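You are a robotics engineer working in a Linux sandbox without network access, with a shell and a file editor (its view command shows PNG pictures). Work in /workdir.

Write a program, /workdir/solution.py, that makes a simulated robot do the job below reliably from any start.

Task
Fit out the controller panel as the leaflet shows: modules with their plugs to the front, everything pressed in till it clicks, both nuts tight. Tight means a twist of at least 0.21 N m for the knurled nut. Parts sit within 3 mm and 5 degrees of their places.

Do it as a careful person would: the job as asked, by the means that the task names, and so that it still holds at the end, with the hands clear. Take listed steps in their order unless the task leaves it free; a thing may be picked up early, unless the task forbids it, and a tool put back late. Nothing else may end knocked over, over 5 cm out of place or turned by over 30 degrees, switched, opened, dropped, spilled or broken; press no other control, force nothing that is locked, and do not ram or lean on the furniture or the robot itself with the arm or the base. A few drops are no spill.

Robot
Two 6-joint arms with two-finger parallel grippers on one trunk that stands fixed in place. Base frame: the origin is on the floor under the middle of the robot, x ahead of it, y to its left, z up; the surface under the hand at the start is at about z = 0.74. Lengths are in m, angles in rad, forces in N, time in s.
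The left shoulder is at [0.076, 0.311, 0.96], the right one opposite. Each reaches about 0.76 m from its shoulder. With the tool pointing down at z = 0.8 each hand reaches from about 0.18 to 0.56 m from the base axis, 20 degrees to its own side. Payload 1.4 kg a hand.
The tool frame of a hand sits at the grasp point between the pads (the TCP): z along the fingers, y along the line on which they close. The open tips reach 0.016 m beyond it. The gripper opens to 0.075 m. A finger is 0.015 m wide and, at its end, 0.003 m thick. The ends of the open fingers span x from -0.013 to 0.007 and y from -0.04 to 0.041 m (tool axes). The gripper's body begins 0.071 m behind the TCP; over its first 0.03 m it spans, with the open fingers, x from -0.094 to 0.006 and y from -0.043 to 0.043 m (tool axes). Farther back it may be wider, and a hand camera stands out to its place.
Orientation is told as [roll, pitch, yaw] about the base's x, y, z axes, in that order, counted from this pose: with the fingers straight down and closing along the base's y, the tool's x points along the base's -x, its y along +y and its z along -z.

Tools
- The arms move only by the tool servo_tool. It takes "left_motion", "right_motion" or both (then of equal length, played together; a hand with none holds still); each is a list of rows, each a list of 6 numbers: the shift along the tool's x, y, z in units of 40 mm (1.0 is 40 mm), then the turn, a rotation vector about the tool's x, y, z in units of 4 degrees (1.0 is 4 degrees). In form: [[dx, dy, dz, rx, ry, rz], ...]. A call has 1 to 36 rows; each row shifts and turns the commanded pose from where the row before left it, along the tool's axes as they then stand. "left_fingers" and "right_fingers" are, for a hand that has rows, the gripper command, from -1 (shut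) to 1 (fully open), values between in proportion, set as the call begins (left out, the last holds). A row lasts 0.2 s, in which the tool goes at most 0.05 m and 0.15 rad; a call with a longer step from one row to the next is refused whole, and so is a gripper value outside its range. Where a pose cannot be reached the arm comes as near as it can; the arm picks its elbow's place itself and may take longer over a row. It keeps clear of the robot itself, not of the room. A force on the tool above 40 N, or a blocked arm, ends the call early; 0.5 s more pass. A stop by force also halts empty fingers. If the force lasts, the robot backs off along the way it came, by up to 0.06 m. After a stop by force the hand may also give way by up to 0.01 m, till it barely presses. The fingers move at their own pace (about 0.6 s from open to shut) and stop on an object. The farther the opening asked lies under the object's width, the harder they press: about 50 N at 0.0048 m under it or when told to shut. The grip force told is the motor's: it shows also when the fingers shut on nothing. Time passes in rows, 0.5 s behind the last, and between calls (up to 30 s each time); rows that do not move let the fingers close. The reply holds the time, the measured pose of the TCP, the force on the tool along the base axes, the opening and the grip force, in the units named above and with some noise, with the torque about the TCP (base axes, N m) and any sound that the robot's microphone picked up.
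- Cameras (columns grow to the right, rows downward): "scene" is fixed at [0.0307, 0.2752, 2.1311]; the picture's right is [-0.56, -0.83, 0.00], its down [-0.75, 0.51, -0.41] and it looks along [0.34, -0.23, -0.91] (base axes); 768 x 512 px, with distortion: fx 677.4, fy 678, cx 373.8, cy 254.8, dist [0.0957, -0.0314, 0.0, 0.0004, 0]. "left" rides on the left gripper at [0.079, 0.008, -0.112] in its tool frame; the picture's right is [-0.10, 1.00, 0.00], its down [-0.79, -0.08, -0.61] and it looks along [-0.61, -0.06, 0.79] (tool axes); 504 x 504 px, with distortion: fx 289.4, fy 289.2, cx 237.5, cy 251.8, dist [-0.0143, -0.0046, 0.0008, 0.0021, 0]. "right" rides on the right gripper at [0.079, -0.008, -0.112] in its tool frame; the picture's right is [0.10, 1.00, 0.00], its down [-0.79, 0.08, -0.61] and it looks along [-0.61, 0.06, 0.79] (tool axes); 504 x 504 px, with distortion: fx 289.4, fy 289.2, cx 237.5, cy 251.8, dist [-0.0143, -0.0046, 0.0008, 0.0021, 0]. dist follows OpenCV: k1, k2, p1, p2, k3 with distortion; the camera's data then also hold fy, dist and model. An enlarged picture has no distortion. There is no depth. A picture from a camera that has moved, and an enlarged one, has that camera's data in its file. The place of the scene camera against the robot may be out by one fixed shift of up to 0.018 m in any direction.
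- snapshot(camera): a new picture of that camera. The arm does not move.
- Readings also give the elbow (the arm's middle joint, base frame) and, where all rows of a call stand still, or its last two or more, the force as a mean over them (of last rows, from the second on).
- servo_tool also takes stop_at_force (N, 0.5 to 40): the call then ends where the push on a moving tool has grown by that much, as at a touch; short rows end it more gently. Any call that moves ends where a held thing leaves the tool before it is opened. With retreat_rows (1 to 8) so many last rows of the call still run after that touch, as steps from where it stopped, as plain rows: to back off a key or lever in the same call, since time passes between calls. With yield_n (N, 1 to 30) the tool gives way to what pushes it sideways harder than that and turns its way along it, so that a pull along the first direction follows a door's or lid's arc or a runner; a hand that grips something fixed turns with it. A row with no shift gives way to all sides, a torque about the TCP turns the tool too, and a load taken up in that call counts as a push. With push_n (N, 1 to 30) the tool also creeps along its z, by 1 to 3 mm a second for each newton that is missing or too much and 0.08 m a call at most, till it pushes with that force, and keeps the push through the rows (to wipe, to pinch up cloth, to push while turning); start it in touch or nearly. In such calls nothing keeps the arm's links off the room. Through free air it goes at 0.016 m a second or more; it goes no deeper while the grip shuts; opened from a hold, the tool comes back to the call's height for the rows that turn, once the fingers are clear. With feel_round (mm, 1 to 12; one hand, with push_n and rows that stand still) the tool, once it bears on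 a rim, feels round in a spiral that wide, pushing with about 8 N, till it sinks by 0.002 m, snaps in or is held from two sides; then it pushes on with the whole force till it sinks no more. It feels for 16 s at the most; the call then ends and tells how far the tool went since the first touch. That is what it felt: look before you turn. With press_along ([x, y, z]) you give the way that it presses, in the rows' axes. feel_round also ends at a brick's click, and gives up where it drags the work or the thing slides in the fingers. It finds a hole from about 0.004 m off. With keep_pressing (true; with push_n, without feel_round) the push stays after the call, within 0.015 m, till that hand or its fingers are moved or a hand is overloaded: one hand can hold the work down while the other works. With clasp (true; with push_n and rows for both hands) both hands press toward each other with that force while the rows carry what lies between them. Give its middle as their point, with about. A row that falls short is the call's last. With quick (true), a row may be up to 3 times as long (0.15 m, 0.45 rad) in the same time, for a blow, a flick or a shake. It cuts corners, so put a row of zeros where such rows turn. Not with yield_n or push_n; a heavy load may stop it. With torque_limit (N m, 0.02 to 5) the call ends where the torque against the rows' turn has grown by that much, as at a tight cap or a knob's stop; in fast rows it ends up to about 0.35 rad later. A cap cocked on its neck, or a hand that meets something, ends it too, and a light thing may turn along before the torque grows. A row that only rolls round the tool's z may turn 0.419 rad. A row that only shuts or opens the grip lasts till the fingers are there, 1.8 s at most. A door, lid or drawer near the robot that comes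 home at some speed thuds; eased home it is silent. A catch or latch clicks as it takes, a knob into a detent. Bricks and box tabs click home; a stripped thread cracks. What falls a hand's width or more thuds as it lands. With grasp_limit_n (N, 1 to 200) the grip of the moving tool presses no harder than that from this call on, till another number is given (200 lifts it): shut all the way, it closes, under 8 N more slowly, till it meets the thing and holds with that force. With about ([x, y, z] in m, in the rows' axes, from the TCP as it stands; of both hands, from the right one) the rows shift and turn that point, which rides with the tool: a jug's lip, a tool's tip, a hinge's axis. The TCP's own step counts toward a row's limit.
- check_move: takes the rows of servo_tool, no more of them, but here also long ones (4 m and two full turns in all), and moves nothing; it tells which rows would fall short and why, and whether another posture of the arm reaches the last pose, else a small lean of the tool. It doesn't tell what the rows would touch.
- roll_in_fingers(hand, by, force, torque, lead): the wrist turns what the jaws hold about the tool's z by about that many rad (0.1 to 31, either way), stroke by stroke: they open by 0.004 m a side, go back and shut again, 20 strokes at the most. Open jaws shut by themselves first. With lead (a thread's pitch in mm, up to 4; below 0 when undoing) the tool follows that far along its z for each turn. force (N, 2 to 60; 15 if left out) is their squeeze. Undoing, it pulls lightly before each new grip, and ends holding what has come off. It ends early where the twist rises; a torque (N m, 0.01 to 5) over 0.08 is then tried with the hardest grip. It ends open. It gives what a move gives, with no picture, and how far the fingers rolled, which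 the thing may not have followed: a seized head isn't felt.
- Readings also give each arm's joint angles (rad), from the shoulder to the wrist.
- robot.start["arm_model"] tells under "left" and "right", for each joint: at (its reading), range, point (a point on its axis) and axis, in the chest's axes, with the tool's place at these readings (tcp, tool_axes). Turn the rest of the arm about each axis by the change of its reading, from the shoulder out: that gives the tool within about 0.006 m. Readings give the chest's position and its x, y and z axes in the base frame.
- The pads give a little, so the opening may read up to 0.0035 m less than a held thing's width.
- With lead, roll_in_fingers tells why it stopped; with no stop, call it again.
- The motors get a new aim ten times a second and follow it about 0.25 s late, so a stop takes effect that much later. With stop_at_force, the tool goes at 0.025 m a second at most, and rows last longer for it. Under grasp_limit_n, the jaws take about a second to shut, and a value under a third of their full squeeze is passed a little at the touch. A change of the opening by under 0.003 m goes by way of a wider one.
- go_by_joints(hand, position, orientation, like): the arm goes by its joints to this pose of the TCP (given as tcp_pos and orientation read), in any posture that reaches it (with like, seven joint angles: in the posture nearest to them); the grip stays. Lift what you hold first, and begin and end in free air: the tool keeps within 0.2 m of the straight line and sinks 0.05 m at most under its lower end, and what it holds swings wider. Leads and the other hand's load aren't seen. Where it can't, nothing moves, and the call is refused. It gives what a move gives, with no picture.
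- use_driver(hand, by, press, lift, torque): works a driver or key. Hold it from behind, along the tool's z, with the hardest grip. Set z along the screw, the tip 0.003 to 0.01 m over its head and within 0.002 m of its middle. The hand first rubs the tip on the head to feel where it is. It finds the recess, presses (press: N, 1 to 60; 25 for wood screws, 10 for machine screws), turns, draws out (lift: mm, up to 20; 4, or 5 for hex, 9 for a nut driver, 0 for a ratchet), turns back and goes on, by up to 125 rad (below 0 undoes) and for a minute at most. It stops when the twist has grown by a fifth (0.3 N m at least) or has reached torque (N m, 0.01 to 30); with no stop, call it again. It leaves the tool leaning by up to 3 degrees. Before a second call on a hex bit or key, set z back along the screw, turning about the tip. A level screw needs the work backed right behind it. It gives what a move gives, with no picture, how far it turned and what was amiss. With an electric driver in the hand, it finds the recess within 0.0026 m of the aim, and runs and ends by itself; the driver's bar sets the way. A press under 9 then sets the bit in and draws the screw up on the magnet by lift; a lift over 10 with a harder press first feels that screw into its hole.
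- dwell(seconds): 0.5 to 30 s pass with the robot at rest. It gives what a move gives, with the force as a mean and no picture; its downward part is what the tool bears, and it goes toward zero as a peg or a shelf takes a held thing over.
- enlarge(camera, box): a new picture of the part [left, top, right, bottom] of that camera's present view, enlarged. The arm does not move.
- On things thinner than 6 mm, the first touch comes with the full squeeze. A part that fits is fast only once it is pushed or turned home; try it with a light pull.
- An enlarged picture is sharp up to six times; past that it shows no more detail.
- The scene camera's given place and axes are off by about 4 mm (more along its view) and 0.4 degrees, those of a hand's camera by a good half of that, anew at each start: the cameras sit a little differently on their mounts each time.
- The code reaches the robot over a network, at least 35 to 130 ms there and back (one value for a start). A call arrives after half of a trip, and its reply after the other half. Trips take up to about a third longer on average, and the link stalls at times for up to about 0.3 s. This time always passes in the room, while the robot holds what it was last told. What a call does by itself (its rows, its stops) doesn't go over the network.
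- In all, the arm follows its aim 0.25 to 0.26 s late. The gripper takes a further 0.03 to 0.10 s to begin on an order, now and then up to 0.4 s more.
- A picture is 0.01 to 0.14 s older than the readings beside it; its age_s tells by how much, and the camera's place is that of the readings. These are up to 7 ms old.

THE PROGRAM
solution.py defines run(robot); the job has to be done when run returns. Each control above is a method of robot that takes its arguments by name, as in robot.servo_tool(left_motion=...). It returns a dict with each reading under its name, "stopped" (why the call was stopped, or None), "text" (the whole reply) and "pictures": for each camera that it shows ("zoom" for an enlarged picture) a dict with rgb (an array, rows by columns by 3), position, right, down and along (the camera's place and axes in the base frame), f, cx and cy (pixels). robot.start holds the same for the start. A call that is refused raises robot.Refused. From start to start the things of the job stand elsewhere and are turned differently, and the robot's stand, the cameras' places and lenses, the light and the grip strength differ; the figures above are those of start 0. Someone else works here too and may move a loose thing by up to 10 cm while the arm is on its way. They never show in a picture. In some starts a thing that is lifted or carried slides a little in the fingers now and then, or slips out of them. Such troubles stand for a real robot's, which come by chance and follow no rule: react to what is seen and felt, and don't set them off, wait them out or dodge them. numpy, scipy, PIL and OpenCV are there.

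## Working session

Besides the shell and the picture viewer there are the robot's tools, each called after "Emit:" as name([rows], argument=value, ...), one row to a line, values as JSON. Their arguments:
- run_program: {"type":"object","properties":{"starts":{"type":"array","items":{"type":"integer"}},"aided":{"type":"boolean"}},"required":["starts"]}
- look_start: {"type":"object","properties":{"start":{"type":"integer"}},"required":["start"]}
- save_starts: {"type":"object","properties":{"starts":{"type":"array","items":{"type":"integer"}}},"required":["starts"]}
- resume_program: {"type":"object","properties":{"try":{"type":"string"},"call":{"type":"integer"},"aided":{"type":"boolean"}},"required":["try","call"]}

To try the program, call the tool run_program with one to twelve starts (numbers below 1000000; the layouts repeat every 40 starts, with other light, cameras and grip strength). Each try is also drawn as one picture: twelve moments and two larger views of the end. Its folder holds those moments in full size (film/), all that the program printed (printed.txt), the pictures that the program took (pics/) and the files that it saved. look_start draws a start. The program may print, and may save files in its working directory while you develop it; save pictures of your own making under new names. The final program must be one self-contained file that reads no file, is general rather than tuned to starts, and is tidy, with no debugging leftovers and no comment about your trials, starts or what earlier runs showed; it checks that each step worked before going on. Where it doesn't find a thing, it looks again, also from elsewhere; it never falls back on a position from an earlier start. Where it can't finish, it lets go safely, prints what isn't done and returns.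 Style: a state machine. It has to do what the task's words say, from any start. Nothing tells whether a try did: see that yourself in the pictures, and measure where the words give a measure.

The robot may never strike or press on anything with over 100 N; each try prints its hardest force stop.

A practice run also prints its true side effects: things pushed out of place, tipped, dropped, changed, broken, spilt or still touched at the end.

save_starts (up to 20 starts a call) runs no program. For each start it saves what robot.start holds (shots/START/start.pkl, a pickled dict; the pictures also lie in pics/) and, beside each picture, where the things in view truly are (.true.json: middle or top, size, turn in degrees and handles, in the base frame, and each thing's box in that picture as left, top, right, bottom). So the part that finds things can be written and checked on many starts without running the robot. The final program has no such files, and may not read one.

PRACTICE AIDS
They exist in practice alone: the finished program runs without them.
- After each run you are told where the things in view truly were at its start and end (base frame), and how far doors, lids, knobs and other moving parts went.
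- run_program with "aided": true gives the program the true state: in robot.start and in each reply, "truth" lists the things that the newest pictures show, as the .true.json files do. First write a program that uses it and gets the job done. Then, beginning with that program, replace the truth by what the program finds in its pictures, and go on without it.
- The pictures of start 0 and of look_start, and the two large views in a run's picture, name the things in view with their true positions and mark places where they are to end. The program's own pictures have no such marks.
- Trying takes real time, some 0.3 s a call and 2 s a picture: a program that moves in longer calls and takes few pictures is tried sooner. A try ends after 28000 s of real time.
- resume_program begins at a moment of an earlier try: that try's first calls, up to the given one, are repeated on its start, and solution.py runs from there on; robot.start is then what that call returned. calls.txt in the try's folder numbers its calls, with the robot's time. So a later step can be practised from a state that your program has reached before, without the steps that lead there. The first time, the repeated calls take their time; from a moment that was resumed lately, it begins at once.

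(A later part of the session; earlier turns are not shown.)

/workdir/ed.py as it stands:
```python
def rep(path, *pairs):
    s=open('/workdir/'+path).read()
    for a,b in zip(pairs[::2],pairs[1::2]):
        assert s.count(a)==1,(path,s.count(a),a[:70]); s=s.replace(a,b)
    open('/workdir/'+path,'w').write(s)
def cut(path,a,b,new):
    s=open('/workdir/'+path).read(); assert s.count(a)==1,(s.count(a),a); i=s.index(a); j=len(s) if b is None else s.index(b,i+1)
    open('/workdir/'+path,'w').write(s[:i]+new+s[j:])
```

```bash
cd /workdir; cat plan.py; cat devtail.py; cat build.py; cat e35.py; diff -r src src_035 | head -120
```

```text
_PLAN = {}; _TOSS = set(); _DROPS = set(); _SEED = 3
_BLIND = set(); _BLACK = set()


# ======== development instrumentation (not part of the final program)
import pickle as _pickle, time as _time, traceback as _tb
_LOG = open('log.txt', 'w'); _REC = []; _N = [0]; _T = [0.0]; _LOOKS = []
np.set_printoptions(precision=1, suppress=True, linewidth=220)
def log(*a):
    print(f'[{_N[0]} {_T[0]:.0f}s]', *a, file=_LOG, flush=True)
def md(v): return np.r_[v[:3] * 1e3, v[3:] / DEG]
def pr(T): return np.r_[T[:3, 3] * 1e3, turn_of(T[:3, :3]) / DEG]
_STD = ('t:', 'left_', 'right_', 'chest ', 'left joints', 'right joints')
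class Spy:
    def __init__(s, robot): s._r = robot; s.start = robot.start; s.Refused = robot.Refused
    def __getattr__(s, name):
        def call(**k):
            r = getattr(s._r, name)(**k); _N[0] += 1; _T[0] = r.get('t', _T[0])
            for shot in r.get('pictures', {}).values(): shot['call'] = _N[0]
            _REC.append((name, k, {a: b if a != 'pictures' else {c: {e: f for e, f in d.items() if e != 'rgb'} for c, d in b.items()} for a, b in r.items()}))
            extra = [l for l in r['text'].split('\n') if l and not l.startswith(_STD + ('stops so far',))]
            if (extra and name not in ('snapshot', 'enlarge')) or r['stopped']: log('   >>', name, r['stopped'], ' | '.join(extra)[:400])
            return r
        return call
_pinit = Picture.__init__
def _pi(self, shot, *a, **k):
    _pinit(self, shot, *a, **k); self.call = shot.get('call', 0)
Picture.__init__ = _pi
_find = find_pose
def find_pose(pictures, shape, guess, doubt, pivot, others=(), **k):
    t = _time.process_time(); f = _find(pictures, shape, guess, doubt, pivot, others, **k)
    name = next((th.name for th in _THINGS if th.shape is shape), '?')
    own = apply(inv(guess), pivot)
    log(f'   fit#{len(_LOOKS)} {name} {f.score:.2f}/{f.count} d', md(np.r_[apply(f.pose, own) - pivot, gap(guess, f.pose)[3:]]), 'prior', md(np.sqrt(np.diag(doubt))), 'post', md(np.sqrt(np.diag(f.doubt))) if f.doubt is not None else None, f'{_time.process_time() - t:.1f}s')
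    _LOOKS.append(dict(name=name, pics=[(p.call, p.pose.copy(), p.grain) for p in pictures], shape=(shape.solids, shape.edges), guess=guess, doubt=doubt, pivot=pivot, pose=f.pose, score=f.score, post=f.doubt, others=[(o.solids, T, s) for o, T, s in others]))
    return f
_correct = Arm.correct; _FIX = []
def _co(self, thing, fit, point):
    _FIX.append(dict(side=self.side, name=thing.name, q=self.q.copy(), sense=self.sense.copy(), seen=inv(self.pose) @ fit.pose, pose=thing.pose.copy(), post=fit.doubt, point=point, call=_N[0], aim=self.aim.copy()))
    return _correct(self, thing, fit, point)
Arm.correct = _co
_THINGS = []
_hinit = Hand.__init__
def _hi(self, robot, side, things):
    global _THINGS
    _THINGS = things; _hinit(self, robot, side, things)
Hand.__init__ = _hi
def _desc(m, part):
    if m is None: return 'NONE'
    G = m.target @ m.held; lean = np.degrees(np.arccos(-G[2, 2])); hd = lambda T: np.degrees(np.arctan2(-T[0, 1], T[1, 1]))
    tip = apply(m.held, FINGER_TIP * MM) / MM
    return (f"{m.hand.side} lean {lean:.0f} " + (f"from {hd(part.pose @ m.entry):.0f} " if part.pose is not None else '') + f"to {hd(G):.0f} tip {tip.round(0)} skew {np.degrees(np.linalg.norm(gap(m.entry, m.held)[3:])):.0f} "
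            + (f'seat dz {(m.target[2, 3] - part.goal[2, 3]) / MM:.0f}' if np.linalg.norm(m.target[:2, 3] - part.goal[:2, 3]) < .01 else f'stand {pr(m.target)}') + f' cost {m.cost:.1f}')
def _wrap(name):
    inner = getattr(Job, name)
    def state(self):
        log(f'== {name}', self.part.name if self.part else ''); _STATE[:] = self, name
        t = _time.process_time(); nxt = inner(self); h = self.hand
        if name in ('take_stock', 'find', 'tour', 'look_around'):
            log('   ', ' | '.join(f'{th.name} {None if th.pose is None else pr(th.pose).round(0)}' for th in self.things if name == 'take_stock' or th is self.part or th.pose is None))
        if name in ('plan', 'carry'): log('   ', self.part.name, _desc(self.move, self.part))
        if nxt == self.drag: log('    tug', self.tug.hand.side, 'tool', pr(self.tug.tool), 'hooked', self.tug.hooked, 'spot', self.tug.spot * 1e3, 'way', self.tug.way * 1e3, 'cost', round(self.tug.cost, 1), 'bar', pr(self.part.pose))
        if name in ('fitted', 'calibrate'): log('    errors', *[(a.side[0], (a.offsets(a.q, 0.) * 1e3).round(), (a.errors[18:] * 1e3).round()) for a in self.hands])
        if name == 'drag' and self.part.pose is not None: log('    bar now', pr(self.part.pose))
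        if name == 'land' and self.miss is not None: log('    miss', md(self.miss), 'F', h.reading('wrist_force'))
        if name == 'push': log('    read', md(self.part.off_seat(h.pose @ h.hold)))
        if name == 'push' and h.heard('snap'): h.load_in_place()
        if name == 'regrip' and h.load: log('    regripped', round(h.opening, 1), 'depth', round(64 - apply(inv(h.hold), PAD * MM)[:, 2].min() * 1e3, 1), 'miss', md(self.miss))
        if name == 'pick' and h.load: log('    opening', round(h.opening, 1), 'hold vs plan', pr(self.move.held @ h.hold))
        if name in ('screw', 'reach_nut') and self.heights: log('    height', round(self.heights[-1], 2), 'start err', md(gap(self.strokes.start(self.heights[-1]), h.pose)))
        if name == 'check' and self.part.pose is not None: log('    off seat', md(self.part.off_seat(self.part.pose)))
        if _time.process_time() - t > 4: log(f'    cpu {_time.process_time() - t:.0f}s')
        if _T[0] > _LIMIT[0]: raise SystemExit
        return nxt
    state.__name__ = name; setattr(Job, name, state)
_finish = Job.finish
def _skip(self):
    if not self.waiting or self.panel.pose is None or not _SKIP: return _finish(self)
    log('!!!! GIVING UP on', self.waiting[0].name); print('gave up on', self.waiting[0].name)
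    self.tries.clear(); h = self.hand
    if h is not None:
        with contextlib.suppress(Trouble):
            if h.load: self.set_down()
        with contextlib.suppress(Trouble):
            h.load = None; h.send(h.q + h.lag[:, 0], min(h.opening + 12, 75), grasp_limit_n=200); h.glide([h.aloft(raised(h.pose, .03))], .5)
    p = self.waiting.pop(0)
    self.waiting[:] = [o for o in self.waiting if not (p.kind is MODULE and o.kind is PLUG and o.colour == p.colour)]
    return self.choose
_skip.__name__ = 'finish'; Job.finish = _skip
for _n, _f in list(vars(Job).items()):
    if callable(_f) and getattr(_f, '__code__', None) is not None and _f.__code__.co_argcount == 1 and _n not in ('run', 'scene_view', 'all_views', 'measure_nut', 'way_home') and not _n.startswith('_'): _wrap(_n)
_search = search_views
def search_views(views, thing, known, upset=False):
    f, v = _search(views, thing, known, upset); log(f'   search {thing.name} {f.score:.2f}', *([] if f.pose is None else [f'v{views.index(v)}/{len(views)}', f.count, (f.pose[:3, 3] * 1e3).round(), 'up', (f.pose[2, :3] * 100).round(), f'L{v.lightness(thing.shape, f.pose):.2f}'])); return f, v
_oinit = Overview.__init__; _VIEWS = []
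def _oi(self, pictures, doubt, gripper=None, **k):
    _oinit(self, pictures, doubt, gripper, **k); _VIEWS.append(dict(call=_N[0], pics=[(p.call, p.pose.copy()) for p in pictures], doubt=doubt, tool=None if gripper is None else gripper[1]))
Overview.__init__ = _oi
_lip = Hand.load_in_place
def _li(self):
    p = _lip(self); log('    in place', None if p is None else md(self.load.off_seat(p))); return p
Hand.load_in_place = _li
_tight = Strokes.tighten
def _ti(self):
    h = self.hand; n = len(_REC); ok = _tight(self); s = h.side
    log('    tighten', round(ok, 2), 'head', [round(np.degrees(r[s + '_orientation'][2]), 1) for _, _, r in _REC[n:]], 'open', [round(r[s + '_opening'] * 1e3, 1) for _, _, r in _REC[n:]], 'Tz', [r[s + '_wrist_torque'][2] for _, _, r in _REC[n:]]); return ok
Strokes.tighten = _ti
_dp = Descent.press
def _pp(self, force, step, steer=(0, 0), wiggle=0.0, twist=0.0):
    h = self.hand; a = h.pose; _dp(self, force, step, steer, wiggle, twist)
    W = np.linalg.solve(h.chain.jacobian(h.q, self.point).T, (h.aim - h.q - self.lead) * STIFFNESS)
    log(f'    pressed {h.side[0]} lean {np.degrees(np.arccos(-a[2, 2])):.0f} asked {force:.1f} step', np.asarray(step) * 1e3, 'got', W[:3], 'moved', md(gap(a, h.pose)))
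Descent.press = _pp
_sh = Job.still_home
def _shm(self, part):
    ok = _sh(self, part); log('    still home', part.name, ok, None if part.pose is None else md(part.off_seat(part.pose))); return ok
Job.still_home = _shm
_sc = Hand.sight_closely
def _scl(self, part, picture):
    a = part.pose; ok = _sc(self, part, picture)
    if np.linalg.norm(gap(a, part.pose)[3:]) > .5: log('    ATTITUDE changed', md(gap(a, part.pose)))
    return ok
Hand.sight_closely = _scl
_tr = Trouble.__init__
def _tro(self, *a): _tr(self, *a); log('    TROUBLE', *a)
Trouble.__init__ = _tro
_LIMIT = [2700]; _SKIP = True
def _start_number(robot):
    p = np.array(robot.start['pictures']['scene']['position'])
    return next((n for n, q in _STARTS.items() if np.linalg.norm(p - q) < 1e-3), None)
_survey = Job.take_stock
def _sv(self):
    nxt = _survey(self); n = _start_number(self.robot); keep = _PLAN.get(n); _LIMIT[0] = 1000 if n in _TOSS else 2700
    if keep is not None and len(self.waiting) == 20: self.waiting[:] = [self.waiting[i] for i in keep]
    return nxt
_sv.__name__ = 'take_stock'; Job.take_stock = _sv
_run = run
def run(robot):
    try: _run(Spy(robot))
    except SystemExit: print('dev time limit')
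    except Exception: log(_tb.format_exc()); print(_tb.format_exc()[-600:])
    finally: _pickle.dump(dict(start={a: b for a, b in robot.start.items() if a != 'pictures'}, rec=_REC, looks=_LOOKS, fix=_FIX, views=_VIEWS), open('rec.pkl', 'wb'))
# ---- deliberate drops (practice only)
_DROPPED = set(); _STATE = [None, None]
_hsend = Hand.send
def _ds(self, aims, opening=None, still=0, **k):
    job, state = _STATE; aims = np.array(aims).reshape(-1, 6)
    if self.load and job is not None and _DROPS and _start_number(job.robot) in _DROPS and id(self.load) not in _DROPPED and len(aims) > 3:
        rng = np.random.default_rng(_start_number(job.robot) * 100 + job.parts.index(self.load) + _SEED)
        where = 'pick' if rng.random() < .45 else 'later'
        if state == 'pick' and where == 'pick' or state in ('hover', 'set_down'):
            _DROPPED.add(id(self.load)); n = max(1, int(len(aims) * (rng.uniform(.4, 1) if state == 'pick' else rng.uniform(.15, .6))))
            Arm.send(self, aims[:n]); log('    DROP', self.load.name, state, pr(self.pose @ self.hold))
            Arm.send(self, aims[n - 1], self.opening + 3.5, still=1)
            return _hsend(self, aims[n - 1], 0, still=3)
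    return _hsend(self, aims, opening, still, **k)
Hand.send = _ds
# ---- toss practice: every part that is ready to go to its seat is dropped again somewhere
_TOSS = globals().get('_TOSS', set()); _TOSSED = [0]
_carry = Job.carry
def _toss(self):
    nxt = _carry(self); n = _start_number(self.robot)
    if n not in _TOSS or nxt != self.hover: return nxt
    h, part = self.hand, self.part; _TOSSED[0] += 1; rng = np.random.default_rng(n * 1000 + _TOSSED[0] + _SEED)
    log('    TOSS-OK', part.name, dict(self.tries)); self.tries.clear(); self.failures.clear(); self.tugs.clear()
    want = rng.choice([0, 90, 90, 130]) * (part.kind is NUT); best = None; here = h.pose
    near = [t for t in self.fixtures + [self.panel] if t.pose is not None and t.pose[1, 3] * h.way > -.1]
    for k in range(400):
        xy = np.array([rng.uniform(.42, .7), h.way * rng.uniform(.15, .38)])
        if part.kind is MODULE and rng.random() < .7:
            t = near[rng.integers(len(near))]; xy = apply(t.pose, t.shape.skin[rng.integers(len(t.shape.skin))])[:2] + rng.normal(0, .012, 2)
            if xy[1] * h.way < .14: continue
        out = xy - h.chain.points[0, :2]
        T = frame((*xy, TABLE_Z + rng.uniform(.13, .16) if part.kind is MODULE else TABLE_Z + rng.uniform(.05, .13))) @ leaning(np.arctan2(out[1], out[0]) + rng.uniform(-.6, .6), rng.uniform(-50, 65) * DEG if want else np.arctan2(-here[2, 0], -here[2, 2]) + rng.normal(0, .1))
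        if want: T = T @ yawed(rng.uniform(-1.5, 1.5))
        if not np.isfinite(strain(h, T[None], 45, self.planner.terrain))[0] or h.slack(T) < .15: continue
        c = abs(tilt_of(T @ h.hold) / DEG - want) * (want > 0)
        if best is None or c < best[0]: best = c, T
    h.travel(best[1]); log('    DROP', part.name, pr(h.pose @ h.hold), 'tilt', round(tilt_of(h.pose @ h.hold) / DEG))
    Arm.send(h, h.aim, h.opening + 3.5, still=1)
    if len(self.waiting) > 1 and part.kind is MODULE: self.waiting.append(self.waiting.pop(0))
    _hsend(h, h.aim, 0, still=3)
_toss.__name__ = 'carry'; Job.carry = _toss
# ---- scene camera that doesn't show the panel, or nothing at all
_sv0 = Job.scene_view
def _svb(self):
    view = _sv0(self); n = _start_number(self.robot)
    if n in globals().get('_BLACK', ()) or n in globals().get('_BLIND', ()) and self.panel.pose is None: view.rgb[:] = 0; view.tints[:] = 0
    return view
Job.scene_view = _svb
import sys,glob
src=''.join(open(f).read() for f in sorted(glob.glob('/workdir/src/[a-y]_*.py')))
for extra in sys.argv[1:]: src+='\n\n'+open(extra).read()
compile(src,'solution.py','exec');open('/workdir/solution.py','w').write(src);print(len(src.split('\n')),'lines')
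from ed import rep, cut
cut('src/g_plan.py', '''    def pushes(self):''', '''    @staticmethod
    def tip_down''', '''    def pushes(self):
        """Where to begin a push on the bar and the way to push, with what that costs. So that it stays the same side
        up, a leaning bar is pushed low and slides; one on edge is pushed high and falls back the way it came."""
        bar = self.bar
        along, corners = bar.pose[:3, 0], apply(bar.pose, bar.shape.corners)
        on_edge = tilt_of(bar.pose) > ON_EDGE
        depths = {6.5: 0} if on_edge else {14: 0, 11: 1.5, 6.5: 4}
        for side, station, depth in itertools.product((-1, 1), range(-60, 61, 20), depths):
            across = side * unit(np.cross(UP, along))
            if on_edge or across @ bar.pose[:3, 2] > -0.15:
                spot = bar.middle + station * MM * along - across * (np.ptp(corners @ across) / 2 + (8 + depth / 3) * MM)
                spot[2] = max(corners[:, 2].max() - depth * MM, TABLE_Z + 5 * MM)
                fallen = frame((*(bar.middle + 15 * MM * across)[:2], TABLE_Z)) @ yawed(yaw_of(bar.pose))
                onto_back = on_edge and bar.lay is not None and across @ (bar.middle - bar.lay) > 0
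                yield spot, 26 * MM * across, abs(station) / 40 + self.crowding(fallen[None]) + depths[depth] + 4 * onto_back

''')
rep('src/g_plan.py', '''                spot = bar.middle + station * MM * along - across * (np.ptp(corners @ across) / 2 + (8 + depth / 3) * MM)
''', '''                clear = np.ptp(corners @ across) / 2 + (8 + depth / 3) * MM
                spot = bar.middle + station * MM * along - clear * across
''', '''                yield spot, 26 * MM * across, abs(station) / 40 + self.crowding(fallen[None]) + depths[depth] + 4 * onto_back
''', '''                cost = abs(station) / 40 + self.crowding(fallen[None]) + depths[depth] + 4 * onto_back
                yield spot, 26 * MM * across, cost
''', '''where it leans or stands on edge it is pushed over."""''', '''where it leans or stands on edge it is pushed flat."""''')
rep('src/e_hand.py', "ASLANT = 15 * DEG\n", "ASLANT, ON_EDGE = 15 * DEG, 65 * DEG\n")
rep('src/c_parts.py', "        self.clicked = self.settled = False\n", "        self.clicked = self.settled = False\n        self.lay = None  # where its middle was when it last lay on its underside\n")
rep('src/h_job.py', '''        self.move = move = self.planner.next_move()
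''', '''        self.move = move = self.planner.next_move()
        if tilt_of(part.pose) < ON_EDGE:
            part.lay = part.middle
''', '''"""Pulls the bar nearer or pushes it over."""''', '''"""Pulls the bar nearer or pushes it flat."""''')
diff -r src/c_parts.py src_035/c_parts.py
160d159
<         self.lay = None  # where its middle was when it last lay on its underside
diff -r src/e_hand.py src_035/e_hand.py
7c7
< ASLANT, ON_EDGE = 15 * DEG, 65 * DEG
---
> ASLANT = 15 * DEG
diff -r src/g_plan.py src_035/g_plan.py
307c307
<     Where it lies flat it is pulled nearer by a hole; where it leans or stands on edge it is pushed flat."""
---
>     Where it lies flat it is pulled nearer by a hole; where it leans or stands on edge it is pushed over."""
345,346c345
<         """Where to begin a push on the bar and the way to push, with what that costs. So that it stays the same side
<         up, a leaning bar is pushed low and slides; one on edge is pushed high and falls back the way it came."""
---
>         """Where to begin a push on the bar's upper edge and the way to push, with what that costs."""
348,351c347,348
<         along, corners = bar.pose[:3, 0], apply(bar.pose, bar.shape.corners)
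<         on_edge = tilt_of(bar.pose) > ON_EDGE
<         depths = {6.5: 0} if on_edge else {14: 0, 11: 1.5, 6.5: 4}
<         for side, station, depth in itertools.product((-1, 1), range(-60, 61, 20), depths):
---
>         along, top = bar.pose[:3, 0], apply(bar.pose, bar.shape.corners)[:, 2].max()
>         for side, station in itertools.product((-1, 1), range(-60, 61, 20)):
353,356c350,352
<             if on_edge or across @ bar.pose[:3, 2] > -0.15:
<                 clear = np.ptp(corners @ across) / 2 + (8 + depth / 3) * MM
<                 spot = bar.middle + station * MM * along - clear * across
<                 spot[2] = max(corners[:, 2].max() - depth * MM, TABLE_Z + 5 * MM)
---
>             if across @ bar.pose[:3, 2] * bar.pose[2, 2] > -0.15:
>                 width = np.ptp(apply(bar.pose, bar.shape.corners) @ across)
>                 spot = bar.middle + station * MM * along - across * (width / 2 + 10 * MM)
358,360c354
<                 onto_back = on_edge and bar.lay is not None and across @ (bar.middle - bar.lay) > 0
<                 cost = abs(station) / 40 + self.crowding(fallen[None]) + depths[depth] + 4 * onto_back
<                 yield spot, 26 * MM * across, cost
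---
>                 yield np.r_[spot[:2], top - 6.5 * MM], 26 * MM * across, abs(station) / 40 + self.crowding(fallen[None])
diff -r src/h_job.py src_035/h_job.py
277,278d276
<         if tilt_of(part.pose) < ON_EDGE:
<             part.lay = part.middle
310c308
<         """Pulls the bar nearer or pushes it flat."""
---
>         """Pulls the bar nearer or pushes it over."""
```

```bash
cd /workdir; cat > plan.py <<'E'
_PLAN = {n: [17] for n in [None, *_STARTS]}; _TOSS = set(); _DROPS = set(); _SEED = 3
_BLIND = set(); _BLACK = set()
E
sed -i 's/_LIMIT\[0\] = 1000 if n in _TOSS else 2700/_LIMIT[0] = 1000 if n in _TOSS else 2700 if keep is None else 400/' devtail.py
python build.py starts.py plan.py devtail.py truthlog.py; cat truthlog.py; grep -n "Part(" src/h_job.py; sed -n 1,60p src/h_job.py
```

```text
3121 lines
# ---- true poses of the parts on the panel (aided practice)
_TRUE = {}
_ROWS = {'module': (0.617, 0.092, 0.031, 0.779, 5), 'terminal': (0.605, 0.092, 0.031, 0.816, 5), 'relay': (0.527, 0.126, 0.030, 0.774, 4), 'fuse': (0.527, -0.042, 0.026, 0.767, 3), 'bar': (0.527, 0.081, 1, 0.798, 1), 'nut': (0.527, 0.158, 0.154, 0.8095, 2)}
def _walk(o):
    if isinstance(o, dict):
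        if 'centre' in o and 'name' in o: yield o
        else:
            for v in o.values(): yield from _walk(v)
    elif isinstance(o, (list, tuple)):
        for v in o: yield from _walk(v)
_ga = Spy.__getattr__
def _gt(s, name):
    inner = _ga(s, name)
    def call(**k):
        r = inner(**k)
        for t in _walk(r.get('truth', ())):
            kind = next((w for w in _ROWS if w in t['name']), None)
            if kind is None: continue
            x, y, dy, z, n = _ROWS[kind]; c = np.array(t['centre'], float); i = int(round((y - c[1]) / dy))
            off = (c - (x, y - dy * i, z)) * 1e3
            if 0 <= i < n and np.abs(off).max() < 8:
                key = kind + str(i); val = (tuple(int(v) for v in off.round()), round((t.get('yaw', 0) % 180) - 90), t.get('tilt'))
                if _TRUE.get(key) != val: _TRUE[key] = val; log('    TRUE', key, *val)
        return r
    return call
Spy.__getattr__ = _gt
_pf = Job.pressed_flat
def _pfl(self, part):
    if not any(p.settled for p in self.done if p.kind is part.kind) and self.tries['settle'] == 1: log('BEFORE', part.kind.name, sorted(_TRUE.items()))
    ok = _pf(self, part); log('    flat', part.name, ok, self.hand.side); self.hand.picture(); return ok
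Job.pressed_flat = _pfl
_to = Descent.take_out
def _tol(self, miss): log('    take_out', md(miss)); return _to(self, miss)
Descent.take_out = _tol
_fin2 = Job.finish
def _fe(self):
    r = _fin2(self); self.robot.snapshot(camera='scene'); log('END', sorted(_TRUE.items())); return r
_fe.__name__ = 'finish'; Job.finish = _fe


# ---------------------------------------------------------------- the job

CLICK_FORCES = (16, 20, 24)
SETTLE_FORCE = 14
TOP_GRIP = 6.5
TIGHT, TWIST_DOUBT = 0.21, 0.2
PATIENCE = {"survey": 4, "survey_by_hand": 4, "find": 10, "land": 120, "adjust": 120, "push": 80, "screw": 80}


class Job:
    """The state machine. Each state is a method that does one step, checks it and gives the next state."""

    def __init__(self, robot):
        self.robot = robot
        self.panel = Thing("panel", panel_shape())
        self.parts = parts_list(self.panel)
        self.waiting = list(self.parts)
        self.done = []
        self.fixtures = [Thing("plug rack", rack_shape(192, 9)), Thing("fuse rack", rack_shape(114, 14)),
                         Thing("rest", rest_shape())]
        self.things = [self.panel] + self.fixtures + self.waiting
        self.hands = [Hand(robot, side, self.things) for side in HANDS]
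        self.scene_fix = np.eye(4)
        self.midway = {MODULE: 1.68, PLUG: 1.68}
        self.ghosts = []
        self.hunches = {}
        self.failures = []
        self.tugs = []
        self.tries = collections.Counter()
        self.part = self.hand = self.planner = self.move = self.origin = None
        self.descent = self.miss = self.tug = self.strokes = self.heights = None
        self.inspected = False
        self.misses = 0

    def run(self):
        state = self.survey
        while state is not None:
            self.tries[state.__name__] += 1
            if self.tries[state.__name__] > PATIENCE.get(state.__name__, 24):
                state = self.finish
            try:
                state = state()
            except (Trouble, self.robot.Refused) as trouble:
                print(f"{state.__name__}: {trouble}")
                state = None if state == self.finish else self.recover

    # ------------------------------------------------------------ looking

    def scene_view(self):
        """The scene camera's view of the work area, sharpened by enlarged pictures, with both arms out of the way."""
        for hand in self.hands:
            hand.park()
        whole = Picture(self.robot.snapshot(camera="scene")["pictures"]["scene"])
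        pixels = whole.project([(x, y, TABLE_Z + 0.02) for x in (0.31, 0.83) for y in (-0.48, 0.48)])
        low, high = pixels.min(0).clip(0, whole.size), pixels.max(0).clip(0, whole.size)
        size = whole.size * whole.focal[0] * 0.75 * MM / np.linalg.norm(whole.eye - (0.57, 0, TABLE_Z))
        counts = np.ceil((high - low) / (0.9 * size)).astype(int)
        pictures = [whole]
```

```bash
cd /workdir; timeout 100 python fake.py | tail -5
```

```text
The panel is fitted out.
[195 244s] == choose tin bar
[195 244s] == finish tin bar
[198 252s] END []
```

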